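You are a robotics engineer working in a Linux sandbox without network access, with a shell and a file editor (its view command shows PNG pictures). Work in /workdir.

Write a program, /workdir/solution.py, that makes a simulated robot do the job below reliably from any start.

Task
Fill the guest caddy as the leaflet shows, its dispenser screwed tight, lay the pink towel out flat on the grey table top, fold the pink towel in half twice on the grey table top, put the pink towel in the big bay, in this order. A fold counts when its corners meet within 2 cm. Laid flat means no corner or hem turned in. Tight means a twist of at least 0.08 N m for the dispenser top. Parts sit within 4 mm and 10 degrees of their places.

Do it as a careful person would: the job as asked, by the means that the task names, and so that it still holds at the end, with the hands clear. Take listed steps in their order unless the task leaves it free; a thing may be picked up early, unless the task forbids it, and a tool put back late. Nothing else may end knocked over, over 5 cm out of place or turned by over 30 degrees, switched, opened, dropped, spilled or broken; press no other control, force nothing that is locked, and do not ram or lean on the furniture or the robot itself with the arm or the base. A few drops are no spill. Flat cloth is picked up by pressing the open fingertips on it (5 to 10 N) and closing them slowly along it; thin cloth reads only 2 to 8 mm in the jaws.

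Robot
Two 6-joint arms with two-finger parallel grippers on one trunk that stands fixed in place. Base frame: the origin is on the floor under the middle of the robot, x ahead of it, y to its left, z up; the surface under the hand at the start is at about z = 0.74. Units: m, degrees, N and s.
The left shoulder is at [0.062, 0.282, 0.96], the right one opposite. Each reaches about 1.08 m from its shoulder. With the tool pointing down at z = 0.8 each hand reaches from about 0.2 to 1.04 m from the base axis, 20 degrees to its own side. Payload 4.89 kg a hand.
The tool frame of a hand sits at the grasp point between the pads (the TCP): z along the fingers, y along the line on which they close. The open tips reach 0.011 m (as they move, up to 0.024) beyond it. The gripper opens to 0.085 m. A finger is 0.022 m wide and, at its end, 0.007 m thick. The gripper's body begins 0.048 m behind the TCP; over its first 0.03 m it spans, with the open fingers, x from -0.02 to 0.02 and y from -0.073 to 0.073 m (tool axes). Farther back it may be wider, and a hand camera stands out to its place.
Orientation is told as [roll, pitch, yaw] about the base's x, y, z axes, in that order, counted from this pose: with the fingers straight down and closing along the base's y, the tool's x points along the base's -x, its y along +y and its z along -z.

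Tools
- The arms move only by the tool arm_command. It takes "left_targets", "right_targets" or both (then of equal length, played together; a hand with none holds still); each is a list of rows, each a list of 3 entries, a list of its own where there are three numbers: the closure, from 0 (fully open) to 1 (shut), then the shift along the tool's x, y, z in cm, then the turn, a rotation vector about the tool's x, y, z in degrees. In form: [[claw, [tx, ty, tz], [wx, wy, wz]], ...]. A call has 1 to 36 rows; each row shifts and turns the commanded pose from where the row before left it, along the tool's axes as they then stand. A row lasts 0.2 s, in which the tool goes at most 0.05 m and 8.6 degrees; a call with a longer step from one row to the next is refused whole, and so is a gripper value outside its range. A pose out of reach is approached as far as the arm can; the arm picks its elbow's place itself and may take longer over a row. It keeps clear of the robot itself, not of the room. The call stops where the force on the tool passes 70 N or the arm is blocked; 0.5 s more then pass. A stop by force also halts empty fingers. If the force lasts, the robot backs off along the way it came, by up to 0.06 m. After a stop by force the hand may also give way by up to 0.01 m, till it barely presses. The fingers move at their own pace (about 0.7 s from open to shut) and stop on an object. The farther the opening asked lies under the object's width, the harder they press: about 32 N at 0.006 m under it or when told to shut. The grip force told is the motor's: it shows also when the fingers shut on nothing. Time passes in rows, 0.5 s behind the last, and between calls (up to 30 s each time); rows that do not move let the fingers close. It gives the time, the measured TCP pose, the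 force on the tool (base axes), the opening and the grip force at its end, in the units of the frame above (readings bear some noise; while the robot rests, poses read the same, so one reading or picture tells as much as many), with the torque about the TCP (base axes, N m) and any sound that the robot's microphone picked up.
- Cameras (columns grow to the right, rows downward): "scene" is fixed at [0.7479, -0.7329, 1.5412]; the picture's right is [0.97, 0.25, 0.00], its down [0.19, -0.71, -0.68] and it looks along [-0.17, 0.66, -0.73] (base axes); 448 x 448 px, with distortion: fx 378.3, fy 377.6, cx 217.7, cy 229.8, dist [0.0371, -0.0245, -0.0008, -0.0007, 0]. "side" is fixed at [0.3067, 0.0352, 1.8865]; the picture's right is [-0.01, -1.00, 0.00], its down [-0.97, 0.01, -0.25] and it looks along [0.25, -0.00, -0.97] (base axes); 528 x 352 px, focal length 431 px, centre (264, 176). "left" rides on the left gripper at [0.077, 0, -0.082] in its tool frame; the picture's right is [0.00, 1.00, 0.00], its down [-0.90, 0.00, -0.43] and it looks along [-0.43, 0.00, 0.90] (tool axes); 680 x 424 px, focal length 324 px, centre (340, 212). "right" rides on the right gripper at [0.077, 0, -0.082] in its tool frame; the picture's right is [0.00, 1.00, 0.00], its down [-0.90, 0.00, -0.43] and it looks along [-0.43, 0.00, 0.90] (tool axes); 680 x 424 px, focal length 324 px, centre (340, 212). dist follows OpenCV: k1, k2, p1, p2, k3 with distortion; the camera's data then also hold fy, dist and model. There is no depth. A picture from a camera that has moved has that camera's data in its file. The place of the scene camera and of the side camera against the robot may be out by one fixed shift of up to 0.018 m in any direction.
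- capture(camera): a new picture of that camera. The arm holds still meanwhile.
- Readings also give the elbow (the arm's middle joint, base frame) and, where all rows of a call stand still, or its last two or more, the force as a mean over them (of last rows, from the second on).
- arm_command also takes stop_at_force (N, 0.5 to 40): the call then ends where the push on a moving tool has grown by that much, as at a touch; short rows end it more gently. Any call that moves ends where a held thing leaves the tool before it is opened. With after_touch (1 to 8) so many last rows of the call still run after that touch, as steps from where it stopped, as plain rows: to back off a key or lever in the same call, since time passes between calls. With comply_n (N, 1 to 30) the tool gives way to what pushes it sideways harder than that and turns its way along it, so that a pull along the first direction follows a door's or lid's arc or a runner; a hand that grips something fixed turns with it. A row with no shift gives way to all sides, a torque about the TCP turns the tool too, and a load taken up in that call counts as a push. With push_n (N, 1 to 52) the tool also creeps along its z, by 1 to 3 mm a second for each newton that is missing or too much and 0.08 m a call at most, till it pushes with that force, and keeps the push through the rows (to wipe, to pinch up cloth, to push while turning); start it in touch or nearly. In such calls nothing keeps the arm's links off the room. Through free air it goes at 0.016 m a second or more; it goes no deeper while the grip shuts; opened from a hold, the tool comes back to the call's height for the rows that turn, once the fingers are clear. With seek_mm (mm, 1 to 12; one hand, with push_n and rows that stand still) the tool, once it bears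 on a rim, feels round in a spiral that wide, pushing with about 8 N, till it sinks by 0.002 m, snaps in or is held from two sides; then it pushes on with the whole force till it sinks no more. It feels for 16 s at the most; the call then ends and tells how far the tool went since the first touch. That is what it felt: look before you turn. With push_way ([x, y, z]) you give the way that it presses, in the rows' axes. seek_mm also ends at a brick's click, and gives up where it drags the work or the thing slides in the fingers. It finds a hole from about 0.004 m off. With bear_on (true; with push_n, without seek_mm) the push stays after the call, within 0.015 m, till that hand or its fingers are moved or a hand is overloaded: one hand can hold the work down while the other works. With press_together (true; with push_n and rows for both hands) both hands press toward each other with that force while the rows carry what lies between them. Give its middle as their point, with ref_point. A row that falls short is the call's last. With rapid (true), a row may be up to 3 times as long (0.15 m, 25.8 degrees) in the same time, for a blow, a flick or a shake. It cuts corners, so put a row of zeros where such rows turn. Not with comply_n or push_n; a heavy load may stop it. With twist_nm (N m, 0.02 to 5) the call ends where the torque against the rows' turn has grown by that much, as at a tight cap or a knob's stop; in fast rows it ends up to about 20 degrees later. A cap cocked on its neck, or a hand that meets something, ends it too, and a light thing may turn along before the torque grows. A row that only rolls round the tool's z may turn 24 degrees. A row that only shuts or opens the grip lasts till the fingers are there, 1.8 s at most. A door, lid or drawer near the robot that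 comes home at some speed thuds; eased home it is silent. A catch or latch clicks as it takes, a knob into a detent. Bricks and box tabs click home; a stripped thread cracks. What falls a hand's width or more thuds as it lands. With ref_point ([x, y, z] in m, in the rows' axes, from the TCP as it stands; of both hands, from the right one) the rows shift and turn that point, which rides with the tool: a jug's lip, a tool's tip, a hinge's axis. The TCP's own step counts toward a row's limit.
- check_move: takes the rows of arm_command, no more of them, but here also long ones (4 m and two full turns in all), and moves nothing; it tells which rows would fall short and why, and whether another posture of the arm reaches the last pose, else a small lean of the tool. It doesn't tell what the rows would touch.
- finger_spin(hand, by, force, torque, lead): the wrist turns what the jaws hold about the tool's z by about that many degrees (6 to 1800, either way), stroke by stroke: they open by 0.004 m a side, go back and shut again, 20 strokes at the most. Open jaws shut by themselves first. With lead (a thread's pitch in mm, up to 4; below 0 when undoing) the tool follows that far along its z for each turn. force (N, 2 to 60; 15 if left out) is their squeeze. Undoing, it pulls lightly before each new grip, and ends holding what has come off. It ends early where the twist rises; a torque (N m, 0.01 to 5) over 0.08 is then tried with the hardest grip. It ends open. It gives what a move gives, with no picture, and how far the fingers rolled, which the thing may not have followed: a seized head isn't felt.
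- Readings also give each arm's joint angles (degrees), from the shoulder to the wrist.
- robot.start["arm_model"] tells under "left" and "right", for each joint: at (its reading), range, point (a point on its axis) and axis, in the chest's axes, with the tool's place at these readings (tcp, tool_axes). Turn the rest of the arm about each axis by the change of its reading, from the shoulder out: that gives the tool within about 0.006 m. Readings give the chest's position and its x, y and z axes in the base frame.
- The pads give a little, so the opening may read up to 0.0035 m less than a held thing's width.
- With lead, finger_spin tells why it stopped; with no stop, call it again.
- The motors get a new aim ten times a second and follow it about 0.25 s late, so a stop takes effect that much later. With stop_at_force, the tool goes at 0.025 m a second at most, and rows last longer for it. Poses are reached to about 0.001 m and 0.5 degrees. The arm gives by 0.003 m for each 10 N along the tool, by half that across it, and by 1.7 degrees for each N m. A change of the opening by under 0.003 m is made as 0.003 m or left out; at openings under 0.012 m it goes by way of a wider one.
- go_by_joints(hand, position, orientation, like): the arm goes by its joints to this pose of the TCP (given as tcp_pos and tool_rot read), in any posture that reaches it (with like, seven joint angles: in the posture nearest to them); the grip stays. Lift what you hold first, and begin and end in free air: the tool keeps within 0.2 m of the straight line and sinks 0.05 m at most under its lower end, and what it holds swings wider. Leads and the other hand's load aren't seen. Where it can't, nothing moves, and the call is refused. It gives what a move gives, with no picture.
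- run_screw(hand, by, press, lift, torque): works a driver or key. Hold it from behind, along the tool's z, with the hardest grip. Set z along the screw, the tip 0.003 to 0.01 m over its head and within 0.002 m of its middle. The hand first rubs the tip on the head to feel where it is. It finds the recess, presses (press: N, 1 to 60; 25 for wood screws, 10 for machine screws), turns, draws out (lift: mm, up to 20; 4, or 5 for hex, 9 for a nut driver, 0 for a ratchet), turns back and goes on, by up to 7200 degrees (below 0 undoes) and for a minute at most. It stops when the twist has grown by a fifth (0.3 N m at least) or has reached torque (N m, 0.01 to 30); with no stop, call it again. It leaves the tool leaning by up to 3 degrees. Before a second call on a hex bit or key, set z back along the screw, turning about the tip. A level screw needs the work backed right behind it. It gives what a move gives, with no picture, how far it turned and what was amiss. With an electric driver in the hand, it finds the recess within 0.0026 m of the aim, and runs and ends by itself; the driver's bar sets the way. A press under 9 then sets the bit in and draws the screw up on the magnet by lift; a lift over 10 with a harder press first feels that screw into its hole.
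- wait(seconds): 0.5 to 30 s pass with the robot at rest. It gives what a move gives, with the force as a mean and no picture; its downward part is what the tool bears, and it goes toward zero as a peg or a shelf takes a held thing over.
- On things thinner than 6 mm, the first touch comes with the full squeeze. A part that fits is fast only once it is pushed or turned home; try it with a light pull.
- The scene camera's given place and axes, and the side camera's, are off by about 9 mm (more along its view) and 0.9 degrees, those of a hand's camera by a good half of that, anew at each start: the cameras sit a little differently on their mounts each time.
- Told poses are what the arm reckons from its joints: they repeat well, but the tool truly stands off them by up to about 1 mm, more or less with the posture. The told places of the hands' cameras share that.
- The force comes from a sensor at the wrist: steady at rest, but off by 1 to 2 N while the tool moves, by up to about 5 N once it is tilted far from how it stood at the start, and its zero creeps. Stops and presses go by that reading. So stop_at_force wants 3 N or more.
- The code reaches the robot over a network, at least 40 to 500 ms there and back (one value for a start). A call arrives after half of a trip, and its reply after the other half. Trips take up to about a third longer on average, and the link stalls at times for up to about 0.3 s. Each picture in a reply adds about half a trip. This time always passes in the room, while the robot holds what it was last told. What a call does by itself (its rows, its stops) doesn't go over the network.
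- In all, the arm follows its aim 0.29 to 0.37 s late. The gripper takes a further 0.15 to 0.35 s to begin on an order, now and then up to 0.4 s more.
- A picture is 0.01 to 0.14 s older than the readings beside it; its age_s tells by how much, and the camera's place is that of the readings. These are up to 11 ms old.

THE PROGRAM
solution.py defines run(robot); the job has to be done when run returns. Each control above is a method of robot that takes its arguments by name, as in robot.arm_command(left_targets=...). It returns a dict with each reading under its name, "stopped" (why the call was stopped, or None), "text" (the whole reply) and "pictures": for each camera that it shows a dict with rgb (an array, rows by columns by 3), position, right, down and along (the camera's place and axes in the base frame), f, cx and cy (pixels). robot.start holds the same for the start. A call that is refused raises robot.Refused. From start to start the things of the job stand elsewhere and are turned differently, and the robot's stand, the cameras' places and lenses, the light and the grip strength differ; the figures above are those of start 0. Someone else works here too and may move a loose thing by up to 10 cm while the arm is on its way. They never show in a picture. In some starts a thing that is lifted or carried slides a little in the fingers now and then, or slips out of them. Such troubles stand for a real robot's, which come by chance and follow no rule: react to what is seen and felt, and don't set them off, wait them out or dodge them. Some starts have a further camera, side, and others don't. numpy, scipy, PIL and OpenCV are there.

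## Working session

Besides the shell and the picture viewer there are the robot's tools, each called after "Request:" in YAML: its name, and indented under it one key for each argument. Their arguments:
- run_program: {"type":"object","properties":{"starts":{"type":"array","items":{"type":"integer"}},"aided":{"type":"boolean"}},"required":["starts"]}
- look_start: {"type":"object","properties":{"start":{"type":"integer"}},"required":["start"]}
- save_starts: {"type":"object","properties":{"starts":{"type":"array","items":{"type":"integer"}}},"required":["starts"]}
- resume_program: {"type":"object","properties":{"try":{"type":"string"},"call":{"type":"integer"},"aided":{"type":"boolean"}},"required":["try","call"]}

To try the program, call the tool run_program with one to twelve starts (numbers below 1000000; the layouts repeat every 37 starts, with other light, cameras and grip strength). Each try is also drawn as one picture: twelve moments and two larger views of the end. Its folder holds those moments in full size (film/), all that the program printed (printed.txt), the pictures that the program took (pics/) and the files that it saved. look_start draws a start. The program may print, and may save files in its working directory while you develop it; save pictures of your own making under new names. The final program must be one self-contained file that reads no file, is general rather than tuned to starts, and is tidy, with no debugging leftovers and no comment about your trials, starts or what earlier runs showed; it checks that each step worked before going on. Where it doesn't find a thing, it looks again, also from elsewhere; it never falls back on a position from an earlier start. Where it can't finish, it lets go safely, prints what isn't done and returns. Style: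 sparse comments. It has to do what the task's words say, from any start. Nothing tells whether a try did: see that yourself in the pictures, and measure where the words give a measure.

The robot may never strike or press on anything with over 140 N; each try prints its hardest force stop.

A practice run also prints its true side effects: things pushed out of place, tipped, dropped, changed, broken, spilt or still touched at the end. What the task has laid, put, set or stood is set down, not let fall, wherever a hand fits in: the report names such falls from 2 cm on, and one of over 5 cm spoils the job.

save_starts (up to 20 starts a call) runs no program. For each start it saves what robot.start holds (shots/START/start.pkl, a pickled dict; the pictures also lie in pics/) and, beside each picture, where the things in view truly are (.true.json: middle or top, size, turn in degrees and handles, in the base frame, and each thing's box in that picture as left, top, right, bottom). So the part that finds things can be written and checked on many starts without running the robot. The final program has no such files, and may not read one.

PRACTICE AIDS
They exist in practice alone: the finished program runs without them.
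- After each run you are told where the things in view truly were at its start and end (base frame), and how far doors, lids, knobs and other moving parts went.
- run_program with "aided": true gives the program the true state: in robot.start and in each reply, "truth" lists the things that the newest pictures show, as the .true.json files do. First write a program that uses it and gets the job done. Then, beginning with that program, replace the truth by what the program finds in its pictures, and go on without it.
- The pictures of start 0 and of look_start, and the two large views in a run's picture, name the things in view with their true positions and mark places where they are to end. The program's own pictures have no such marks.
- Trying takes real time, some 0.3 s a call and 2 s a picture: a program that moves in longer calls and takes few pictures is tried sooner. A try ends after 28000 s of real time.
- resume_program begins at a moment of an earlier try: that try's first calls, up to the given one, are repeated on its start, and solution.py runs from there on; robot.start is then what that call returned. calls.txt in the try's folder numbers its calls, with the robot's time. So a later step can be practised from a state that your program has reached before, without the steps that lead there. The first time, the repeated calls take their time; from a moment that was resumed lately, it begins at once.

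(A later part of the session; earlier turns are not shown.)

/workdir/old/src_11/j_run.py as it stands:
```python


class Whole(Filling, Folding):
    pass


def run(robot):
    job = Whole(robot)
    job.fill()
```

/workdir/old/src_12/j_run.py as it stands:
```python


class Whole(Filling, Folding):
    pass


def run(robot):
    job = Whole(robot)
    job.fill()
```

```bash
cd /workdir; cat src/g_fill.py src/j_run.py
```

```text
COLLAR, PAST_SPOUT = 0.0318, 0.076


class Filling(Job):
    """Fitting the parts. The right hand brings each one to the caddy's bay, the left one takes it on from there."""

    def find_parts(self, views):
        for name in ('lid', 'soap', 'jar', 'holder', 'bottle', 'pump'):
            self.search(name, views, self.room.board.p, 0.34)

    def install(self, name):
        self.tried, self.staged, self.turned, doubts = [], False, 0, 0
        for _ in range(12):
            try:
                if doubts > 1:
                    doubts = 0
                    self.find_caddy(self.left)
                hand, views = self.sight(name)
                if not self.is_seated(name):
                    self.advance(hand, name, views)
                elif name != 'pump' or self.screw():
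                    return
            except Failed as trouble:
                print(f'{name}: {trouble}')
                log('FAILED', name, trouble)  #D
                doubts += 1
                self.back_off()
        raise Failed(f'the {name} could not be fitted')

    def is_seated(self, name):
        pose, goal, slack = self.room.parts[name], self.room.goal(name), 2 if name == 'pump' else 1
        turn = abs(wrap(pose.yaw - goal.yaw, SAME_AFTER[name])) if SAME_AFTER[name] >= 90 else 0
        if norm(pose.p - goal.p) < 0.03: log('seated?', name, (pose.p - goal.p) * 1000, pose.tilt, turn, TRUTH.get(NAMES[name]))  #D
        return norm((pose.p - goal.p)[:2]) < 0.0035 * slack and abs(pose.p[2] - goal.p[2]) < 0.0045 * slack and pose.tilt < 6 * slack and turn < 8

    def hand_for(self, name):
        return self.left if self.room.parts[name].p[1] > self.room.caddy.p[1] - 0.14 else self.right

    def sight(self, name):
        """Look at a part from close by, and farther afield if it is not there; returns the hand for it and its pictures."""
        room, staged = self.room, self.staged
        self.staged = False
        if staged and name != 'pump':
            return self.left, []
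        for k in range(3):
            if name in room.parts:
                hand, spot = self.hand_for(name), room.parts[name](0, 0, MIDDLE[name])
                views = self.views(hand, spot, 0.23, (35, -35) if name == 'pump' and hand is self.right else (0,))
                if views and hand is self.left and not self.track_caddy(hand, views[0]):
                    continue
                loose = (0.003, 0.003, 0.002, 3, 3, 6) if norm(room.parts[name].p - room.goal(name).p) < 0.012 else (0.005, 0.005, 0.003, 4, 4, 6)
                if views and self.refit(name, views, loose):
                    return hand, views
                views += self.views(hand, at(spot, TABLE), 0.38, (40, -40))
                if self.search(name, views, spot, 0.2):
                    if hand is self.hand_for(name):
                        return hand, best_views(views, room.parts[name].p, 2)
                    continue
            for hand, middle in ((self.right, room.board(0.05, 0.05, 0)), (self.left, room.caddy(0.05, -0.05, 0))):
                views = [v for yaw in (70, 0, -70) for v in self.views(hand, middle + (0.1 + 0.03 * k) * heading(yaw + 20 * k), 0.4, (yaw,))]
                if views and self.search(name, views, middle, 0.45):
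                    break
        raise Failed('it is not to be seen')

    def advance(self, hand, name, views):
        """Bring a part one carry nearer to its place."""
        room, pose = self.room, self.room.parts[name]
        stage, home = room.caddy(0, BAY_Y - 0.015, FLOOR), room.goal(name)
        turns, goals = [rz(a) for a in range(0, 360, SAME_AFTER[name])], []
        if hand is self.left and (name == 'pump' or pose.tilt < 30):
            goals += [(Pose(home.p, home.R @ R), 0) for R in turns]
        elif name != 'pump':
            goals += [(Pose(stage, room.caddy.R @ R), 0) for R in turns]
        if pose.tilt > 30 and (hand is self.right or not room.in_bay(name)):
            for spin in (12, 168) if name == 'pump' else range(0, 360, 90):
                R = room.caddy.R @ rot([-103 if name == 'pump' else -90, 0, 0]) @ rz(spin)
                p = room.caddy(-0.03, BAY_Y, FLOOR) - R[:, 2] * (0 if name == 'pump' else MIDDLE[name])
                goals.append((Pose(at(p, stage[2] - (SHAPES[name].points @ R[2]).min()), R), 3))
        grasp = self.pick(hand, name, goals, views)
        final = norm(grasp.goal.p - home.p) < 0.02
        self.put(hand, name, grasp, final)
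        self.staged = not final

    def pick(self, hand, name, goals, views):
        room, shape = self.room, SHAPES[name]
        for _ in range(3):
            grasp = plan_grasp(room, hand, self.rest(self.other(hand)).p, name, goals, self.tried)
            if not grasp:
                raise Failed('no way to take it')
            start = room.parts[name] @ grasp.hold
            log('plan', name, hand.side, grasp.cost, 'w', grasp.width, grasp.opening, 'yaw', round(yaw_of(start.R)), 'lean', round(angle(start.R[:, 2], -UP)), 'goal tilt', round(grasp.goal.tilt))  #D
            back = tip_reach(grasp.opening) - grasp.hold.inverse()(shape.points)[:, 2].min() + 0.025
            self.move(hand, start + -min(back, 0.09) * start.R[:, 2], claw_for(grasp.opening))
            views = views[-2:] + [self.look(hand)]
            if not self.refit(name, views, share=0.55 if name == 'pump' else 0.7):
                raise Failed('it is no longer there')
            if norm((room.parts[name] @ grasp.hold).p - start.p) < 0.006:
                break
        start = room.parts[name] @ grasp.hold
        z = start.R[:, 2]
        stop = self.body.go(hand, (start.p - z * ((start.p - hand.p) @ z - 0.005), start.R), (start.p,), step=0.005, stop_at_force=6)
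        show(self.body, 'down', hand, start.p)  #D
        if stop and (start.p - hand.p) @ z > 0.005:
            self.tried.append(grasp)
            raise Failed('the fingers met something on the way down')
        self.body.go(hand, (None, None, 1.0))
        show(self.body, 'shut', hand)  #D
        if abs(hand.gap - grasp.width) > 0.005:
            self.tried.append(grasp)
            self.body.go(hand, (None, None, claw_for(grasp.opening)))
            raise Failed('the grip missed')
        grip = hand.pose.inverse() @ room.parts[name]
        hand.held = (name, grip + (0, (grasp.hold.inverse().p - grip.p)[1], 0))
        self.origin, self.width = hand.pose, grasp.width
        return grasp

    def feel_grip(self, hand):
        name, grip = hand.held
        if hand.gap < min(0.004, self.width / 2):
            pose, hand.held = hand.pose @ grip, None
            self.room.parts[name] = Pose(at(pose.p, min(pose.p[2], TABLE + 0.02)), pose.R)
            raise Failed('it slipped from the fingers')
        if abs(hand.gap - self.width) > 0.007:
            raise Failed('it has shifted in the fingers')

    def bring(self, hand, pose):
        """Carry what is held to a pose, feeling whether it stays in the jaws."""
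        self.feel_grip(hand)
        try:
            self.move(hand, pose)
        except Failed:
            self.feel_grip(hand)
            self.move(hand, pose)
        self.feel_grip(hand)

    def lower(self, hand, end):
        """Go down toward a pose till what is held touches; returns how far above it the hand is then."""
        top = hand.p[2] - end.p[2]
        heights = np.r_[np.arange(top, 0.008, -0.0048), np.arange(min(top, 0.006), -0.005, -0.002)]
        self.body.go(hand, *[(end.p + h * UP, end.R) for h in heights], stop_at_force=4)
        show(self.body, 'lower', hand, end.p)  #D
        return hand.p[2] - end.p[2]

    def let_go(self, hand):
        name, grip = hand.held
        self.room.parts[name], hand.held = hand.pose @ grip, None
        self.body.go(hand, (None, None, claw_for(max(hand.gap + 0.01, 0.02))), (None,), (hand.p - 0.05 * hand.R[:, 2],), step=0.025)

    def put(self, hand, name, grasp, final):
        room = self.room
        place = (room.goal(name) if final else room.caddy).inverse() @ grasp.goal
        depth = {'pump': 0.068, 'lid': 0.008, 'soap': 0.02}.get(name, 0.01) if final else 0.003

        def end():
            return (room.goal(name) if final else room.caddy) @ place @ hand.held[1].inverse()

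        self.body.go(hand, (hand.p + 0.025 * UP,), step=0.02)
        show(self.body, 'lifted', hand)  #D
        for k in range(3):
            self.bring(hand, end() + (depth + 0.025) * UP)
            view = self.look(hand)
            room.parts[name] = fit_held(name, hand.pose @ hand.held[1], view)
            q = room.parts[name]; log('in hand', name, support(SHAPES[name], q, [view]), (hand.pose.inverse()(q(0, 0, MIDDLE[name])) - hand.held[1](0, 0, MIDDLE[name])) * 1000, rotvec(hand.R.T @ q.R @ hand.held[1].R.T).round(1), err(name, q))  #D
            hand.held = (name, hand.pose.inverse() @ room.parts[name])
            if not self.track_caddy(hand, view):
                continue
            if not final or name not in SEATS or self.refit(SEATS[name][0], [view], (0.002, 0.002, 0.0003, 0.3, 0.3, 2), 0.5) or name != 'pump' or k:
                break
            self.find_caddy(hand)
        else:
            raise Failed('the caddy does not stay in its place')
        high = self.lower(hand, end())
        if final and name == 'pump' and 0.0035 < high < 0.012 and V['collar'] == 'seek':  #D
            self.body.go(hand, (None,), push_n=8, seek_mm=3, push_way=(hand.R.T @ -UP).tolist()); show(self.body, 'seek', hand, end().p); high = hand.p[2] - end().p[2]  #D
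        for offset in np.vstack([ring(0.0012, n=5), ring(0.0024, n=7)]) if final else ():
            if name == 'pump' and V['collar'] != 'peck': break  #D
            if not 0.004 < high < depth + 0.004 or high > 0.03:
                break
            self.body.go(hand, (hand.p + 0.003 * UP,))
            high = self.lower(hand, end() + offset)
        if final and high > (0.01 if name == 'pump' else 0.004):
            self.tried.append(grasp)
            raise Failed('it does not go into its place')
        self.let_go(hand)
        if final and name == 'pump':
            room.parts[name] = Pose(room.goal(name).p, rz(room.parts[name].yaw))

    def back_off(self):
        """Set down what is held where it came from, and draw the hands back."""
        for hand in self.hands:
            if hand.held:
                try:
                    self.body.go(hand, (hand.p + 0.03 * UP,), step=0.02)
                    self.move(hand, self.origin + 0.04 * UP)
                    self.lower(hand, self.origin)
                except Failed:
                    self.lower(hand, Pose(at(hand.p, TABLE + 0.03), hand.R))
                self.let_go(hand)
            if hand.p[2] < 0.9:
                self.body.go(hand, (hand.p - 0.05 * hand.R[:, 2],), (at(hand.p - 0.05 * hand.R[:, 2], 0.95),))

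    def screw(self):
        """Turn the pump by its collar, half a turn at a time so that the spout stays clear; returns whether it is tight."""
        hand, room = self.left, self.room
        grip = at(room.parts['bottle'].p, TABLE + FLOOR + 0.088 + tip_reach(COLLAR))
        last = hand.swing(grip) - 160
        stroke = 140 + (room.parts['pump'].yaw - last - 140) % 180
        self.move(hand, Pose(grip + 0.05 * UP, tool(last + stroke)), claw_for(PAST_SPOUT))
        if self.body.go(hand, (grip,), step=0.005, stop_at_force=6):
            raise Failed('the fingers met something on the way down')
        tight = False
        for _ in range(9):
            self.body.go(hand, (grip,), (None, None, 1.0))
            show(self.body, 'regrip', hand, grip)  #D
            if abs(hand.gap - COLLAR) > 0.004:
                break
            before = hand.q[5]
            stop = self.body.roll(hand, stroke, 10 if self.turned + stroke < V['fast'] else max(V['slow'], stroke / 36), push_n=4, twist_nm=0.13)
            self.turned += abs(hand.q[5] - before)
            room.parts['pump'] = Pose(room.parts['pump'].p, rz(-abs(hand.q[5] - before)) @ room.parts['pump'].R)
            show(self.body, 'twist', hand, grip); log('   ', self.turned, hand.torque, hand.q[5])  #D
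            if stop: peek(self); log('   ', TRUTH.get(NAMES['pump']), TRUTH.get(NAMES['bottle']), TRUTH.get(NAMES['caddy']))  #D
            tight = bool(stop) and self.turned > 400
            if stop and not tight:
                self.body.roll(hand, -min(90, abs(hand.q[5] - before) + 1), 10)
                self.turned += 150
            if stop:
                break
            self.body.go(hand, (None, None, claw_for(PAST_SPOUT)))
            stroke = 180
            self.body.roll(hand, -stroke, 23)
        self.body.go(hand, (None, None, claw_for(0.06)), (None,), (hand.p + 0.06 * UP,), step=0.03)
        if tight:
            self.sight('pump')
        return tight and self.is_seated('pump')


class Whole(Filling, Folding):
    def prepare(self):
        self.find_parts(self.survey())
        if self.ease_caddy():
            self.find_caddy(self.left)

    def clear_table(self):
        self.room.cloth[:] = 0
        self.make_room()

    def withdraw(self):
        """Leave nothing in the hands, and the hands clear of everything."""
        if any(h.held for h in self.hands):
            self.back_off()
        elif any(self.holds(h) for h in self.hands):
            self.drop(in_place=True)
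        if self.room.caddy:
            self.hover({})


def run(robot):
    job = Whole(robot)
    steps = [('find the things', job.prepare)]
    steps += [(f'fit the {name}', functools.partial(job.install, name)) for name in ORDER]
    steps += [('make room for the towel', job.clear_table), ('lay out, fold and stow the towel', job.put_away)]
    steps = steps[:variant(robot)]  #D
    try:
        while steps:
            steps[0][1]()
            steps.pop(0)
    except Failed as trouble:
        print(f'Stopped: {trouble}. Not done: {"; ".join(what for what, _ in steps)}.')
    try:
        job.withdraw()
    except Failed as trouble:
        print(f'The hands could not be drawn back: {trouble}.')
```

```bash
cd /workdir; cat src/h_towel.py
```

```text
AWAY, LEFT = vec(1, 0, 0), vec(0, 1, 0)
HANG, ZONE = 0.235, 0.47
HEM, ASIDE, BITE = 0.008, 0.018, 0.044


class Bite:
    """A pinch near a tip of the cloth, which lies this way from it.

    At an edge the outer finger starts at the offset and closes inward; with no offset both close on the tip itself.
    The tool may lean about the closing line, tilt so that the outer finger scoops under a thick edge,
    and recline as it lays the cloth down, so that the layers do not shear.
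    """

    def __init__(self, tip, way, inward, offset, yaw, opening, layers=1, lean=0, tilt=0, recline=0):
        self.tip, self.inward, self.offset, self.yaw, self.lean, self.tilt = tip, inward, offset, yaw, lean, tilt
        self.twist, self.opening, self.layers, self.recline = yaw - bearing(way), opening, layers, recline

    @property
    def travel(self):
        """The tool's way while it closes."""
        return rot(np.cross(UP, self.inward) * self.tilt) @ self.inward * self.opening / 2 * (self.offset is not None)

    def pose(self, hand):
        height = 0.0035 * self.layers + 0.006 + abs(self.lean) / 6000 - self.travel[2] / 2
        tips = at(self.tip if self.offset is None else self.tip + self.offset + self.travel, TABLE + height)
        R = rot(np.cross(self.inward, UP) * self.tilt) @ rot(self.inward * self.lean) @ tool(self.yaw)
        R = hand.eased(tips + 0.02 * UP, R, self.inward)
        return Pose(tips - R[:, 2] * tip_reach(self.opening), R)

    def carried(self, hand, tips, way, share=0):
        """The tool's pose when the cloth leaves the jaws this way, with a share of its recline."""
        R = rot(np.cross(way, UP) * self.recline * share) @ rot(way * self.lean) @ tool(bearing(way) + self.twist)
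        R = hand.eased(tips - R[:, 2] * tip_reach(0), R)
        return Pose(tips + abs(self.lean) / 6000 * UP - R[:, 2] * tip_reach(0), R)


class Handling(Job):
    """Looking at, pinching and carrying cloth."""

    def tips(self, hand):
        return hand.pose(0, 0, tip_reach(hand.gap))

    def holds(self, hand):
        return hand.claw > 0.99 and hand.gap > 0.001

    def way(self, hand):
        """The way that the cloth leaves the jaws."""
        return heading(yaw_of(hand.R) - hand.bite.twist)

    def carry(self, *stations, step=0.04):
        """Take hands through stations, each {hand: (finger tips, way that the cloth leaves the jaws)}."""
        paths, last = {h: [] for h in stations[0]}, {h: h.pose for h in stations[0]}
        for station in stations:
            goals = {h: h.bite.carried(h, *place) for h, place in station.items()}
            shares = (0.5, 1) if max(norm(rotvec(last[h].R.T @ q.R)) for h, q in goals.items()) > 40 else (1,)
            for h, q in goals.items():
                paths[h] += [(s.p, s.R) for s in h.sweep(last[h], q, shares)]
            last = goals
        stop = self.body.play(paths, step=step)
        if 'held thing' in (stop or '') and min(h.gap for h in paths) > 0.002:
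            log('carry on', stop[:80])  #D
            nearest = np.argmin(sum(np.linalg.norm([p for p, _ in path] - h.p, axis=1) for h, path in paths.items()))
            stop = self.body.play({h: path[nearest:] for h, path in paths.items()}, step=step)
        for h in paths: show(self.body, 'carry', h, last[h].p)  #D
        if stop or min(h.gap for h in paths) < 0.001:
            raise Failed(f'the towel was lost or caught ({stop})')

    def raised(self, hands, *heights):
        """Stations straight above the hands."""
        return [{h: (self.tips(h) + z * UP, self.way(h)) for h in hands} for z in heights]

    def hover(self, goals):
        """Take hands to poses through the free air over the table; an idle hand makes way."""
        for h in self.hands:
            if h not in goals and not self.holds(h) and norm(h.p - self.rest(h).p) > 0.02:
                goals[h] = (self.rest(h), 0.0)
        paths = {}
        for h, (goal, claw) in goals.items():
            level = max(min(h.p[2], goal.p[2]), TABLE + (0.14 if norm((goal.p - h.p)[:2]) > 0.06 else 0))
            crossing = max(h.p[1], goal.p[1]) > self.room.caddy.p[1] - 0.02
            paths[h] = [(at(q.p, max(q.p[2], level, TABLE + 0.23 * (crossing and q.p[1] > self.room.caddy.p[1] - 0.17))), q.R, claw)
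                        for q in h.sweep(h.pose, goal, (0, 0.33, 0.67, 1))] + [(goal.p, goal.R)]
        stop = self.body.play(paths) if paths else None
        if stop == FELL_SHORT:
            stop = [self.body.play({h: paths[h][1:]}) for h in sorted(paths, key=lambda h: h.p[0]) * 2][-1]
        if stop:
            raise Failed(f'the arm stopped on its way ({stop})')

    def outline(self, hand, target, distance, z=CLOTH, yaw=0, pitches=(16, 6, -4, 26, -14, -24)):
        """Look down on the towel; the target appears just above the fingers."""
        poses = [aimed(at(target, TABLE) + 0.21 * distance * heading(yaw), tool(yaw, pitch), distance) for pitch in pitches]
        self.hover({hand: (next((q for q in poses if hand.reaches(q)), poses[2]), 0.0)})
        outline = Outline(self.look(hand), z)
        towel_log(outline)  #D
        return outline

    def can_pinch(self, hand, bite):
        try:
            pose = bite.pose(hand)
        except Failed:
            return False
        cloud = pose(gripper_cloud(bite.opening))
        return (self.room.clearance(cloud[cloud[:, 2] > TABLE + 0.02]) > 0.002
                and (not self.holds(self.other(hand)) or self.body.apart({hand: pose + 0.06 * UP}) > 0.02))

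    def handiest(self, hand, tip, way, later, choices, opening, layers=1):
        """Of the choices (way to close, offset), the best pinch for cloth that is to lie another way later; or None."""
        bites = [Bite(tip, way, inward, offset, bearing(inward) + side, opening, layers) for inward, offset in choices for side in (90, -90)]
        bites.sort(key=lambda b: wrap(b.yaw - hand.swing(tip)) ** 2 + 2 * wrap(bearing(later) + b.twist + 15 * hand.sign) ** 2)
        return next((b for b in bites if self.can_pinch(hand, b)), None)

    def bite(self, hand, corner, later, partner=None):
        """A pinch at a corner. Cloth buckles best along a hem; if possible, that toward a partner corner."""
        hems = [rz(turn) @ corner.inward for turn in (45, -45)]
        choices = [(a, HEM * a + ASIDE * b) for a, b in (hems, hems[::-1])]
        first = [] if partner is None else [max(choices, key=lambda c: c[0] @ (partner - corner.tip))]
        return (self.handiest(hand, corner.tip, corner.inward, later, first, BITE)
                or self.handiest(hand, corner.tip, corner.inward, later, choices, BITE))

    def close(self, bites, press):
        """Shut the pressed fingers slowly; cloth that buckles away from a pad may interrupt that."""
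        for _ in range(5):
            shares = np.r_[np.linspace(0, 1, math.ceil(max(h.gap for h in bites) / 0.0052) + 1)[1:], 1, 1]
            stop = self.body.play({h: [(h.p + t * b.travel * h.gap / b.opening, None, claw_for((1 - t) * h.gap)) for t in shares]
                                   for h, b in bites.items()}, push_n=press)
            if stop: log('close', stop[:60], [h.gap for h in bites])  #D
            if 'held thing' not in (stop or ''):
                break
        return stop

    def pinch(self, bites):
        """Press the open finger tips on the cloth and close them along it; returns the hands that missed."""
        starts = {h: b.pose(h) for h, b in bites.items()}
        press = 7 if max(b.layers for b in bites.values()) == 1 else 10
        self.hover({h: (q + 0.03 * UP, claw_for(bites[h].opening)) for h, q in starts.items()})
        stop = self.body.play({h: [(q.p + 0.008 * UP,), (q.p,)] for h, q in starts.items()}, step=0.012)
        stop = stop or self.body.play({h: [(None,)] * 6 for h in bites}, push_n=press)
        stop = stop or self.close(bites, press)
        for h, b in bites.items():
            h.bite = b
            show(self.body, 'pinch %.0f c%d' % (b.opening * 1000, which(b.tip)), h, starts[h].p); log('  at', h.side[0], self.tips(h) * 1000)  #D
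        missed = [h for h, b in bites.items() if stop or not 0.0007 + 0.0015 * b.layers < h.gap < 0.01 + 0.005 * b.layers]
        if missed:
            self.release(missed)
        return missed

    def take(self, bites):
        """Pinch up the cloth; a hand that misses looks again and bites wider."""
        if not all(bites.values()):
            raise Failed('the cloth is out of reach')
        for _ in range(3):
            bites = {h: bites[h] for h in self.pinch(bites)}
            if not bites:
                return
            for h, b in bites.items():
                b.opening = min(b.opening + 0.009, 0.08)
                if b.offset is not None and b.layers == 1:
                    corners = self.outline(h, b.tip + 0.02 * AWAY, 0.28).corners
                    b.tip = min([c.tip for c in corners if norm(c.tip - b.tip) < 0.04] or [b.tip], key=lambda p: norm(p - b.tip))
                    b.offset = b.offset + 0.003 * b.inward
        raise Failed('the cloth could not be pinched')

    def release(self, hands, cramped=False):
        """Open by the outer finger, so that the pinched ridge falls flat, and lift off."""
        paths = {}
        for h in hands:
            wider = 0.022 if cramped else h.bite.opening - h.gap
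            out = unit(at(h.R[:, 1], 0)) * np.sign(wrap(h.bite.yaw - bearing(h.bite.inward))) * wider / 2
            away = [t * out + z * UP for t, z in (((1, 0.02), (1, 0.06)) if cramped else ((1.3, 0.02), (1.4, 0.06))
                                                  if h.bite.offset is not None else ((1.5, 0.004), (1.9, 0.012), (1.9, 0.06)))]
            paths[h] = [(h.p + t * out, None, claw_for(h.gap + t * wider)) for t in (0.25, 0.5, 0.75, 1, 1, 1)]
            paths[h] += [(h.p + away[min(k, len(away) - 1)],) for k in range(3)]
        self.body.play(paths, step=0.021)

    def drop(self, in_place=False):
        """Set down what is still held of the towel, drawn out so that a corner shows, or in place if it lies there already."""
        held, c = [h for h in self.hands if self.holds(h)], self.centre
        if held and in_place and max(self.tips(h)[2] for h in held) < TABLE + 0.035:
            self.release(held)
            held = []
        if len(held) == 2:
            self.release([self.right])
        self.hover({})
        if held:
            hand, way = held[0], -held[0].sign * LEFT
            self.carry(*self.raised([hand], 0.03), *[{hand: (c + d * way + z * UP, way)} for d, z in
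                                                     ((0.1, 0.36), (0.17, 0.36), (0.14, 0.28), (0.02, 0.15), (-0.13, 0.025))])
            self.release([hand])

    def nudge(self, hand, face, way, shift):
        """Slide a thing along by pushing on its face with the flanks of both fingers."""
        p = face - 0.011 * way + (0.003 + tip_reach(0.085)) * UP
        R = hand.eased(p, tool(bearing(way) % 180), AWAY)
        self.hover({hand: (Pose(p - 0.008 * way + 0.04 * UP, R), 0.0)})
        self.body.go(hand, (p - 0.008 * way,), step=0.014)
        self.body.go(hand, (p + shift * way,), step=0.005, stop_at_force=25)
        show(self.body, 'nudge', hand)  #D
        moved = (hand.p - p) @ way * way
        self.body.go(hand, (hand.p - 0.006 * way,), (hand.p - 0.006 * way + 0.06 * UP,))
        return moved

    def free_band(self):
        """The levels y between which the table is free of the board and the caddy."""
        return self.room.board(0, 0.085, 0)[1], self.room.caddy(vec(-1, 1)[:, None] * (0.13, 0, 0) - (0, 0.14, 0))[:, 1].min()

    def ease_caddy(self):
        """Where the towel would be cramped, slide the empty caddy aside a little; returns whether it did."""
        room, (low, high) = self.room, self.free_band()
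        shift = min(ZONE - 0.03 - high + low, 0.035)
        if shift > 0.008:
            room.caddy += self.nudge(self.left, room.caddy(0, 0.0446, FLOOR + 0.005), room.caddy.R[:, 1], shift)
        return shift > 0.008

    def make_room(self):
        """Slide the board aside a little and mark out where the towel is to lie."""
        room, (low, high) = self.room, self.free_band()
        shift = min(ZONE - high + low, 0.04)
        if shift > 0.008:
            room.board = Pose(room.board.p + self.nudge(self.right, room.board(0, 0.085, 0), -room.caddy.R[:, 1], shift), room.caddy.R)
        low, high = self.free_band()
        self.near, self.far = room.caddy.p[0] - 0.18, room.caddy.p[0] + 0.15
        if room.leaflet:
            foot = room.leaflet(np.linspace(-0.21, 0.21, 15)[:, None] * LEFT)
            self.far = min(foot[foot[:, 1] < high + 0.02, 0], default=self.far)
        x = min(self.far - SHORT / 2 - 0.045, max(0.49, (self.near + self.far) / 2))
        self.centre = vec(x, min(max((low + high) / 2, high - ZONE / 2), high - LONG / 2 - 0.016), TABLE)
        log('zone', self.near, self.far, low, high, self.centre, shift)  #D


class Spreading(Handling):
    """Laying the towel out flat."""

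    def stretch(self):
        """Draw the hands apart till the cloth between them is taut; returns its length."""
        n = min(34, int((0.49 - norm(self.tips(self.left) - self.tips(self.right))) / 0.007))
        rows = {h.side + '_targets': [[1.0, (h.R.T @ LEFT * h.sign * d).tolist(), [0, 0, 0]] for d in [0.35] * max(n, 1) + [-0.4]] for h in self.hands}
        self.body.call('arm_command', **rows, stop_at_force=3.5, after_touch=1)
        if min(h.gap for h in self.hands) < 0.001:
            raise Failed('the towel slipped')
        return norm(self.tips(self.left) - self.tips(self.right))

    def lift(self, x, z, ways):
        """Raise the two held corners side by side and pull the cloth between them taut."""
        apart = np.clip(norm(self.tips(self.left) - self.tips(self.right)), 0.26, 0.39)
        self.carry({h: (self.tips(h) + 0.05 * UP - h.sign * 0.005 * LEFT, self.way(h)) for h in self.hands},
                   {h: (vec(x, self.centre[1] + h.sign * apart / 2, z), way) for h, way in zip(self.hands, ways)})
        return self.stretch()

    def drape(self, start, end, hang, ways, low):
        """Lay the hanging cloth down so that it trails from the level x = start to the hands at x = end."""
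        s = np.sign(end - start)
        path = [(start, hang + 0.02), (start + s * 0.035, hang - 0.015), (end - s * 0.4 * hang, 0.45 * hang + low),
                (end - s * 0.035, 0.02 + low), (end - s * 0.01, low + 0.002), (end, low)]
        aside = min(0, self.free_band()[1] - 0.03 - self.tips(self.left)[1])
        self.carry(*[{h: (vec(x, self.tips(h)[1] + aside, TABLE + z), way) for h, way in zip(self.hands, ways)} for x, z in path], step=0.025)

    def lay_edge(self, s):
        """With the corners of a long edge in the hands, lift the towel and lay it out; s = 1 lays away from the robot."""
        ways = [unit(vec(-s, -h.sign, 0)) for h in self.hands]
        start = np.clip(self.centre[0] - s * (SHORT / 2 + 0.07), max(self.near - 0.03, 0.27), self.far)
        length = self.lift(start, TABLE + HANG + 0.05, ways)
        log('edge length', length, [round(wrap(h.bite.twist + bearing(w), 180)) for h, w in zip(self.hands, ways)])  #D
        peek(self)  #D
        self.drape(start, self.centre[0] + s * (SHORT / 2 - 0.035), HANG, ways, 0.008)
        self.release(self.hands)

    def let_corner_go(self, hand):
        way = -hand.sign * LEFT
        self.carry({hand: (at(self.tips(hand), TABLE + 0.012) + 0.035 * way, way)})
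        self.release([hand])

    def first_corner(self, heap):
        """Pinch a corner that stands out from the heap, with whichever hand suits; returns that hand."""
        options = [(heap.awkwardness(c, heading(55 * h.sign)) + 1.5 * (h is self.right) + sum(0.7 for p in self.bitten if norm(p - c.tip) < 0.03), h, c)
                   for h in self.hands for c in heap.corners + [heap.tip(heading(a)) for a in range(0, 360, 60)]]
        for _, hand, corner in sorted(options, key=lambda o: o[0]):
            bite = self.bite(hand, corner, -hand.sign * LEFT)
            if bite:
                self.bitten.append(corner.tip)
                self.take({hand: bite})
                return hand
        raise Failed('no corner is within reach')

    def trail(self, hand):
        """Hang the towel from the held corner and drag it till a clean corner trails behind; returns that."""
        way, c = -hand.sign * LEFT, self.centre
        for turn in (0, 45, -45):
            self.hover({})
            self.carry(*self.raised([hand], 0.03, 0.1), {hand: (c + 0.15 * way + 0.51 * UP, rz(turn) @ way)})
            if turn:
                beat = (hand.R.T @ (7.5 * UP - 6 * way))
                self.body.call('arm_command', **{hand.side + '_targets': [[1.0, (beat * s).tolist(), [0, 0, 0]] for s in (1, -1, 0) * 3 + (0,)]}, rapid=True)
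            self.carry(*[{hand: (c + way * d + z * UP, rz(turn) @ way)} for d, z in ((0.13, 0.46), (0.07, 0.41), (-0.1, 0.34), (-0.27, 0.27))])
            outline = self.outline(self.other(hand), c + 0.06 * way, 0.36)
            last = outline.tip(way)
            log('last', norm(last.tip - self.tips(hand)))  #D
            if norm(last.tip - self.tips(hand)) < 0.335:
                raise Failed('what is held is no corner')
            corners = [q for q in outline.corners if (last.tip - q.tip) @ way < 0.09 and (q.tip - self.tips(hand)) @ way > 0.19]
            corner = min(corners + [last], key=lambda q: q.fault + (last.tip - q.tip) @ way / 0.2 + angle(q.inward, -way) / 200)
            log('trailing', corner.tip, corner.fault, norm(corner.tip - self.tips(hand)))  #D
            if corner.fault < 1.15:
                break
        return corner

    def open_out(self, heap):
        """From any corner: get hold of a long edge, if need be by way of a diagonal, and lay that out."""
        hand, c, ways = self.first_corner(heap), self.centre, (-LEFT, LEFT)
        other, corner = self.other(hand), self.trail(hand)
        self.take({other: self.bite(other, corner, hand.sign * LEFT)})
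        s = np.sign(np.cross(self.tips(hand) - corner.tip, corner.inward)[2]) * hand.sign
        length = self.lift(c[0], TABLE + 0.28, ways)
        log('diagonal', length, s)  #D
        peek(self)  #D
        if length < 0.398:
            return self.lay_edge(s)
        start = min(self.far - 0.035, c[0] + 0.15)
        self.drape(start, start - 0.25, 0.21, ways, 0.045)
        self.take_flap(vec(start - 0.11, c[1], 0))

    def take_flap(self, flaps):
        """Of the towel doubled along its diagonal, take the upper flap by its long edge and lay it out."""
        hand = self.left
        self.let_corner_go(hand)
        outline = self.outline(hand, flaps + 0.07 * LEFT - 0.03 * AWAY, 0.38)
        if outline.right_flap_on_top():
            log('right flap')  #D
            corner = self.outline(hand, flaps + (-0.09, 0.16, 0), 0.3).tip(heading(115))
            self.take({hand: self.bite(hand, corner, unit(vec(-1, -1, 0)), corner.tip + heading(-70))})
            hand = self.right
            self.let_corner_go(hand)
            outline = self.outline(hand, flaps - 0.05 * LEFT, 0.33)
        held = self.tips(self.other(hand))
        tips = [c for c in outline.corners if c.inward[0] < -0.6 and c.fault < 3] or [outline.tip(heading(18 * hand.sign))]
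        corner = min(tips, key=lambda c: abs(norm(c.tip - held) - 0.36))
        self.take({hand: self.bite(hand, corner, unit(vec(-1, -hand.sign, 0)), held)})
        self.lay_edge(1)

    def take_long_edge(self, outline, last):
        """Pinch two corners that bound a long edge, rather not that held last; returns which way to lay it, or 0."""
        pairs, slack = [], 1.8 if outline.share > 0.75 else 1
        for a in outline.corners:
            for b in outline.corners:
                along = a.tip - b.tip
                off = abs(angle(a.inward, -along) - 45) + abs(angle(b.inward, along) - 45)
                if (along[1] > 0.25 and abs(norm(along) - LONG) < 0.023 * slack and max(a.fault, b.fault) < 1.4 * slack and off < 28 * slack
                        and np.cross(along, a.inward)[2] * np.cross(along, b.inward)[2] > 0):
                    pairs.append((a.fault + b.fault + off / 20 + abs(norm(along) - LONG) / 0.01 + 1.5 * last * -a.inward[0], a, b))
        for _, a, b in sorted(pairs, key=lambda p: p[0]):
            s = np.sign(np.cross(a.tip - b.tip, a.inward)[2])
            bites = {h: self.bite(h, c, vec(-s, -h.sign, 0), d.tip) for h, c, d in zip(self.hands, (a, b), (b, a))}
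            if all(bites.values()):
                self.take(bites)
                return s
        return 0

    def spread(self):
        """Work on the towel till it lies flat; returns its outline, or None."""
        self.bitten, s = [], 0
        while self.rounds < 30:
            self.rounds += 1
            try:
                outline = self.outline(self.right, self.centre, 0.52)
                if outline.is_flat():
                    return outline
                if NOW[0] > V.get('limit', 1e9): break  #D
                s = outline.share > 0.55 and self.take_long_edge(outline, s)
                self.lay_edge(s) if s else self.open_out(outline)
            except Failed as trouble:
                print(f'towel: {trouble}')
                log('FAILED', trouble)  #D
                self.drop()
        return None
```

```bash
cd /workdir; cat src/i_fold.py src/g_outline.py
```

```text
# The least and the greatest size of the towel as it shows after one fold and after two.
PIECE, PACKET = ((0.27, 0.207), (0.296, 0.225)), ((0.138, 0.206), (0.165, 0.229))
SCOOP = 22


class Folding(Spreading):
    """Folding the towel and putting it away, with both hands on a fold."""

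    def rate(self, hand, bite, stations):
        """The cost of a pinch that is to go through the stations, and the room that the arm takes there; or None."""
        try:
            poses = [bite.pose(hand)] + [bite.carried(hand, *s) for s in stations]
        except Failed:
            return None
        poses.append(poses[-1] + (0.06 * UP - 0.03 * stations[-1][1]))
        rolls = [wrap(yaw_of(q.R) - hand.swing(q(0, 0, -0.24))) for q in poses]
        clouds = [q(gripper_cloud(gap)) for q, gap in zip(poses, [bite.opening] + [0.01] * (len(poses) - 3) + [0.035, 0.035])]
        room = min(self.room.clearance(c[c[:, 2] > TABLE + 0.033]) for c in clouds)
        plain = [rot(np.cross(bite.inward, UP) * bite.tilt)] + [rot(np.cross(w, UP) * bite.recline * share) for _, w, share in stations]
        leans = [angle(q.R[:, 2], R @ -UP) for q, R in zip(poses, plain)]
        eased = any(abs(lean - abs(bite.lean)) > 1 for lean, s in zip(leans[1:], stations) if bite.recline * s[2])
        if np.abs(np.diff(rolls)).max() > 120 or room < 0.002 or eased:
            return None
        cost = max(leans) ** 2 / 500 + np.ptp(leans) / 20 + (max(np.abs(rolls)) / 170) ** 2 + tightness(room, 0.012)
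        return cost + (not hand.reaches(poses[-1])), [hand.balls(q) for q in poses]

    def pair(self, ends, way, stations, offset, opening, layers, tilt=0, recline=0):
        """Pinches for the hands at two places, in which the arms manage the stations (middle, way, recline) together."""
        best = (99, None)
        for order in (ends, ends[::-1]):
            choices = [[], []]
            for found, h, p, q in zip(choices, self.hands, order, order[::-1]):
                own = [(m + rz(bearing(w) - bearing(way)) @ (p - q) / 2, w, share) for m, w, share in stations]
                for side, lean in itertools.product((90, -90), (0, 12, 24, 34, -12, -24)):
                    lean *= np.sign(np.cross(way, UP) @ (p - q))
                    for a, b in itertools.product((1, 0.5) if tilt else (1,), (1, 0.85, 0.7, 0.5, 0) if recline else (1,)):
                        bite = Bite(p, way, way, offset, bearing(way) + side, opening, layers, lean, tilt * a, recline * b)
                        rated = self.rate(h, bite, own)
                        if rated:
                            found.append((bite, rated[0] + 4 * (2 - a - b), rated[1]))
                            break
            for (a, first, one), (b, second, other) in itertools.product(*choices):
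                if first + second < best[0]:
                    apart = min(distance(*balls) for balls in zip(one, other))
                    cost = first + second + tightness(apart - 0.018, 0.03)
                    if apart > 0.02 and cost < best[0]:
                        best = (cost, {self.left: a, self.right: b})
                        note = (apart, order is ends)  #D
        if not best[1] and recline:
            return self.pair(ends, way, stations, offset, opening, layers, tilt, recline - np.clip(recline, -30, 30))
        if not best[1]:
            raise Failed('the hands cannot take the towel together')
        log('pair', best[0], *note, *['%.0f/%.0f/t%.0f/r%.0f' % (wrap(b.yaw), b.lean, b.tilt, b.recline) for b in best[1].values()])  #D
        return best[1]

    def shift(self, ends, way, lifting, laying, *bite):
        """Pinch the cloth at both ends of a line and take that line through stations that end on a surface."""
        self.take(self.pair(ends, way, lifting[1:] + laying[3::2], *bite))
        span = (self.tips(self.left) - self.tips(self.right)) * (1, 1, 0)
        span -= 0.002 * unit(span)
        for k, (stations, step) in enumerate(((lifting[:1], 0.025), (lifting[1:], 0.025), (laying, 0.014))):
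            self.carry(*[{h: (m + h.sign * rz(bearing(w) - bearing(way)) @ span / 2, w, share) for h in self.hands}
                         for m, w, share in stations], step=step)
            if k == 0 and self.left.bite.layers > 1 and self.left.gap < 0.0069:
                self.carry(*self.raised(self.hands, -0.022), step=0.012)
                raise Failed('a layer is not in the jaws')
            if len(stations) > 1: peek(self)  #D
        self.release(self.hands, cramped=bite[0] is not None)
        self.hover({})

    def relay(self, ends, way, inside, foot, level, hang, drag, ending, *bite):
        """Lift the cloth by a line till it hangs free, and lay it down again, trailing along level from the foot."""
        middle = at(sum(ends) / 2 + inside * way, TABLE)
        lifting = [(middle + z * UP, way, 0) for z in (0.03, 0.07, hang + 0.035)] + [(foot + 0.03 * level + (hang + 0.025) * UP, level, 1)]
        path = [(-0.025, hang + 0.01, 1), (0, hang - 0.002, 1), (0.7 * drag, hang - 0.012, 1), (0.7 * drag + 0.35 * hang, 0.8 * hang, 1)]
        path += [(0.7 * drag + 0.7 * hang, 0.48 * hang, ending[0])] + [(hang + drag - back, z, share) for back, z, share in ending[1:]]
        self.shift(ends, way, lifting, [(foot - d * level + z * UP, level, share) for d, z, share in path], *bite)
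        self.spot = foot - (drag + hang / 2) * level

    def halve(self, outline, foot, level, length, layers, P):
        """Lift the cloth by its middle line and lay both halves down together, their hems trailing this way."""
        tips = sorted((c.tip for c in outline.four()), key=lambda p: (p - outline.middle) @ np.cross(UP, level))
        ends = [(tips[0] + tips[1]) / 2, (tips[2] + tips[3]) / 2]
        along = unit(ends[1] - ends[0])
        way = np.cross(along, UP)
        ends = [p + s * along + P['bias'] * way for p, s in zip(ends, P['aside'])]
        hang, drag, low = length / 2 - 0.012, P['drag'], P['low']
        ending = (0.55, (0.3 * drag + 0.07 * hang, 0.17 * hang, 0), (0.2 * drag, low + 0.002, 0), (0, low, 0))
        self.relay(ends, way, 0, foot, level, hang, drag, ending, None, P['open'], layers, 0, P['recline'])

    def recess(self, packet):
        """How far the lowest layer's hem lies behind the foremost one, as seen from the open side."""
        pose, half = packet.box()
        side = self.outline(self.left, pose(half[0] - 0.01, half[1], 0), 0.27, CLOTH, pose.yaw - 90, (-33, -22, -10))
        points = pose.inverse()(side.points[side.real])
        points = points[(points[:, :2] > half - 0.06).all(axis=1)]
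        if len(points) < 10:
            raise Failed('the towel has been moved')
        return points[:, 0].max() - points[(points @ heading(75)).argmax(), 0]

    def spine(self, packet, opening):
        """Where to scoop the packet up: the ends of its back, the way to its hems, how deep the hold is, and how much then hangs."""
        pose, half = packet.box()
        way = pose.R[:, 0]
        ends = [at(pose.p - half[0] * way, TABLE) + s * (half[1] - 0.028) * pose.R[:, 1] for s in (1, -1)]
        deep = opening * math.cos(math.radians(SCOOP)) - 0.004
        return ends, way, deep, 2 * half[0] - deep + 0.008

    def square(self, packet, foot):
        """Lift the packet by its back and lay it down again, which draws its lowest layer forward."""
        ends, way, deep, hang = self.spine(packet, 0.065)
        ending = (1, (0, 0.036, 1), (0.004, 0.026, 0.4), (0.007, 0.02, 0)) if V['sq'] else (1, (0.018, 0.026, 0), (0.007, 0.022, 0), (0, 0.02, 0))
        self.relay(ends, way, deep, foot, AWAY, hang, 0.035, ending, -0.004 * way, 0.065, 4, SCOOP, V['sq'])

    def stow(self, packet, opening):
        """Lift the packet by its back, turn it, and draw it over the caddy's wall into the bay."""
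        room, (ends, way, deep, hang) = self.room, self.spine(packet, opening)
        turned, middle, wall = -room.caddy.R[:, 1], sum(ends) / 2 + deep * way, room.caddy(0, -0.1335, 0)
        high, above, turn = (hang + 0.035) * UP, wall + 0.06 * turned, wrap(bearing(turned) - bearing(way))
        lifting = [(middle + d * way + z, way, 0) for d, z in ((0, 0.03 * UP), (0.02, 0.07 * UP), (0.04, high))]
        lifting += [((1 - t) * (middle + 0.04 * way) + t * above + high, rz(t * turn) @ way, 0) for t in (0.33, 0.67, 1)]
        path = ((-0.045, hang + 0.02, 1), (-0.02, hang + 0.012, 1), (0.015, hang + 0.012, 1), (0.55 * hang, 0.02 + 0.65 * hang, 1), (hang, 0.052, 1),
                (hang + 0.026, 0.044, 1), (hang + 0.022, 0.033, 0.4), (hang + 0.018, 0.026, 0))
        self.shift(ends, way, lifting, [(wall - d * turned + z * UP, turned, share) for d, z, share in path], -0.004 * way, opening, 4, SCOOP, V['bay'])

    def is_stowed(self):
        caddy = self.room.caddy
        towel = self.outline(self.left, caddy(0, BAY_Y - 0.02, 0), 0.4, CLOTH + 0.018)
        inside = (np.abs(caddy.inverse()(towel.points)[:, :2] - (0, BAY_Y)) < (0.135, 0.101)).all(axis=1)
        log('stowed', inside.mean(), towel.share)  #D
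        self.views(self.left, caddy(0.09, BAY_Y - 0.06, 0.02), 0.22, (0, -90))  #D
        self.views(self.right, caddy(0.09, BAY_Y - 0.06, 0.02), 0.22, (90,))  #D
        return inside.mean() > 0.85 and 0.22 < towel.share < 0.36

    def behold(self, folds):
        """The whole outline of the folded towel, looked for from farther off if it is not where it was laid."""
        z = CLOTH + 0.004 * folds
        towel = self.outline(self.right, self.spot, 0.56 - 0.1 * folds, z)
        if not towel.whole:
            self.spot = self.outline(self.right, self.spot, 0.56, z).middle
            towel = self.outline(self.right, self.spot, 0.58 - 0.1 * folds, z)
        return towel

    def put_away(self):
        """Lay the towel flat, fold it twice and stow it; whenever it lies badly, begin anew."""
        (x, y, _), folds, squares, self.rounds = self.centre, 0, 0, 0
        for _ in range(18):
            try:
                towel = folds and self.behold(folds)
                foot = vec(min(self.far - 0.03, max(x + 0.15, 0.66)), y + 0.04, TABLE)
                if folds == 2 and towel.is_oblong(*PACKET):
                    recess = self.recess(towel)
                    log('recess', recess)  #D
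                    self.views(self.left, towel.box()[0](*(towel.box()[1] - 0.02), 0.01), 0.22, (0,))  #D
                    if recess > V['recess'] and squares < V['squares']:
                        squares += 1
                        self.square(towel, foot - 0.015 * AWAY)
                    else:
                        self.stow(towel, 0.065)
                        if self.is_stowed():
                            return
                        folds = 0
                elif folds and towel.is_oblong(*PIECE):
                    folds, squares = 2, 0
                    self.halve(towel, foot, AWAY, SHORT, 2, V['f2'])
                else:
                    if NOW[0] > V.get('limit', 1e9): break  #D
                    folds, self.spot = 0, self.centre
                    flat = self.spread()
                    if not flat:
                        break
                    folds = 1
                    self.halve(flat, vec(x, y + 0.18, TABLE), LEFT, LONG, 1, V['f1'])
            except Failed as trouble:
                print(f'towel: {trouble}')
                log('FAILED', trouble)  #D
                self.drop(in_place=True)
        raise Failed('the towel is not folded and in the bay')


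LONG, SHORT = 0.412, 0.27
CLOTH = TABLE + 0.003


class Corner:
    def __init__(self, tip, inward, fault):
        self.tip, self.inward, self.fault = tip, inward, fault


class Outline:
    """The towel's border in one picture, taken to lie on the level z."""

    def __init__(self, view, z=CLOTH):
        self.view = view
        mask = np.uint8(view.colour('pink') * view.clear > 0.5)
        mask = cv2.medianBlur(cv2.morphologyEx(mask, cv2.MORPH_CLOSE, np.ones((3, 3), np.uint8)), 3)
        blobs = [b for b in cv2.findContours(mask, cv2.RETR_EXTERNAL, cv2.CHAIN_APPROX_NONE)[0] if cv2.contourArea(b) > 1500]
        if not blobs:
            raise Failed('the towel is not to be seen')
        loop = view.ground(gaussian_filter1d(max(blobs, key=cv2.contourArea)[:, 0].astype(float), 1.2, axis=0, mode='wrap'), z)
        area = np.cross(loop, np.roll(loop, -1, axis=0))[:, 2].sum() / 2
        self.points = resample(loop if area > 0 else loop[::-1], 0.002)[0]
        self.share, self.middle = abs(area) / (LONG * SHORT), self.points.mean(axis=0)
        self.real = sample(cv2.erode(view.clear, np.ones((7, 7), np.uint8)), view.project(self.points)) > 0.9
        self.whole = self.real.mean() > 0.98
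        behind, ahead = (np.roll(self.points, n, axis=0) - self.points for n in (10, -10))
        inner = np.degrees(np.arctan2(np.cross(ahead, behind)[:, 2], (ahead * behind).sum(axis=1))) % 360
        sharpest = (inner < 135) & (inner == minimum_filter1d(inner, 21, mode='wrap'))
        self.corners = [self.corner(k) for k in np.flatnonzero(sharpest & (minimum_filter1d(self.real, 15, mode='wrap') > 0))]

    def corner(self, k):
        """The corner at a border point; its fault tells how unlike a corner of the hem it looks."""
        lines, crooked = [], 0
        for s in (1, -1):
            arm = self.points.take(k + s * np.arange(3, 20), axis=0, mode='wrap')
            middle = arm.mean(axis=0)
            _, sizes, axes = np.linalg.svd(arm - middle)
            lines.append((middle, axes[0] * np.sign(axes[0] @ (arm[-1] - arm[0]))))
            crooked += sizes[1] / 4
        (p, a), (q, b) = lines
        meet = p + a * np.linalg.lstsq(np.c_[a, -b], q - p, rcond=None)[0][0]
        blunt = norm(meet - self.points[k])
        inward = unit(np.cross(UP, a - b) + a + b)
        return Corner(meet if blunt < 0.005 else self.points[k], inward, abs(angle(a, b) - 90) / 20 + blunt / 0.006 + crooked / 0.002)

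    def awkwardness(self, corner, way):
        """Low for a clean corner that stands out from the heap, if possible this way."""
        return corner.fault + angle(corner.inward, self.middle - corner.tip) / 45 - (corner.tip - self.middle) @ way / 0.08

    def tip(self, way):
        """The corner that stands out farthest this way."""
        k = np.where(self.real, self.points @ way, -9).argmax()
        near = [c for c in self.corners if norm(c.tip - self.points[k]) < 0.02]
        return min(near, key=lambda c: c.fault) if near else self.corner(k)

    def seam(self, start, way):
        """How clearly an edge runs on over the cloth from a place, about this way."""
        along, across = np.arange(0.012, 0.075, 0.002)[:, None, None], np.arange(-0.012, 0.0121, 0.001)[:, None]
        best = 0
        for turn in range(-14, 15, 2):
            d = rz(turn) @ way
            light = sample(self.view.light, self.view.project(start + along * d + across * np.cross(UP, d)))
            sharp = light - gaussian_filter1d(light, 3, axis=1)
            best = max(best, np.abs(np.median(sharp, axis=0))[5:-5].max())
        return best

    def right_flap_on_top(self):
        """Of the towel doubled along its diagonal, which flap lies uppermost."""
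        right, left = self.tip(heading(-25)), self.tip(heading(25))
        between = self.points[(self.points[:, 1] > right.tip[1]) & (self.points[:, 1] < left.tip[1]) & self.real
                              & (self.points[:, 0] > min(left.tip[0], right.tip[0]) - 0.09)]
        if len(between) < 15:
            return True
        notch = between[((between - right.tip) @ np.cross(left.tip - right.tip, UP)).argmin()]
        return self.seam(notch, unit(notch - right.tip)) > self.seam(notch, unit(notch - left.tip))

    def box(self):
        """The enclosing rectangle: its pose, with x away from the robot, and its half sizes."""
        centre, size, turn = cv2.minAreaRect(np.float32(self.points[:, :2]))
        yaw = wrap(turn, 90)
        return Pose(at(centre, self.middle[2]), rz(yaw)), vec(*size[::1 if round((turn - yaw) / 90) % 2 == 0 else -1]) / 2

    def four(self):
        """The corners nearest to those of the rectangle: far left, near left, near right, far right."""
        pose, half = self.box()
        return [self.tip(pose.R @ unit(np.sign(p))) for p in frame(*half)]

    def is_flat(self):
        corners = self.four()
        tips = np.array([c.tip for c in corners])
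        sides = np.linalg.norm(tips - np.roll(tips, -1, axis=0), axis=1) / (SHORT, LONG, SHORT, LONG)
        return (self.whole and (np.abs(sides - 1) < (0.04, 0.055) * 2).all() and max(c.fault for c in corners) < 2.2 and self.share > 0.99)

    def is_oblong(self, least, most):
        """Whether it fills a rectangle of a size between these."""
        size = 2 * self.box()[1]
        return self.whole and (size > least).all() and (size < most).all() and self.share * LONG * SHORT > 0.905 * size.prod()
```

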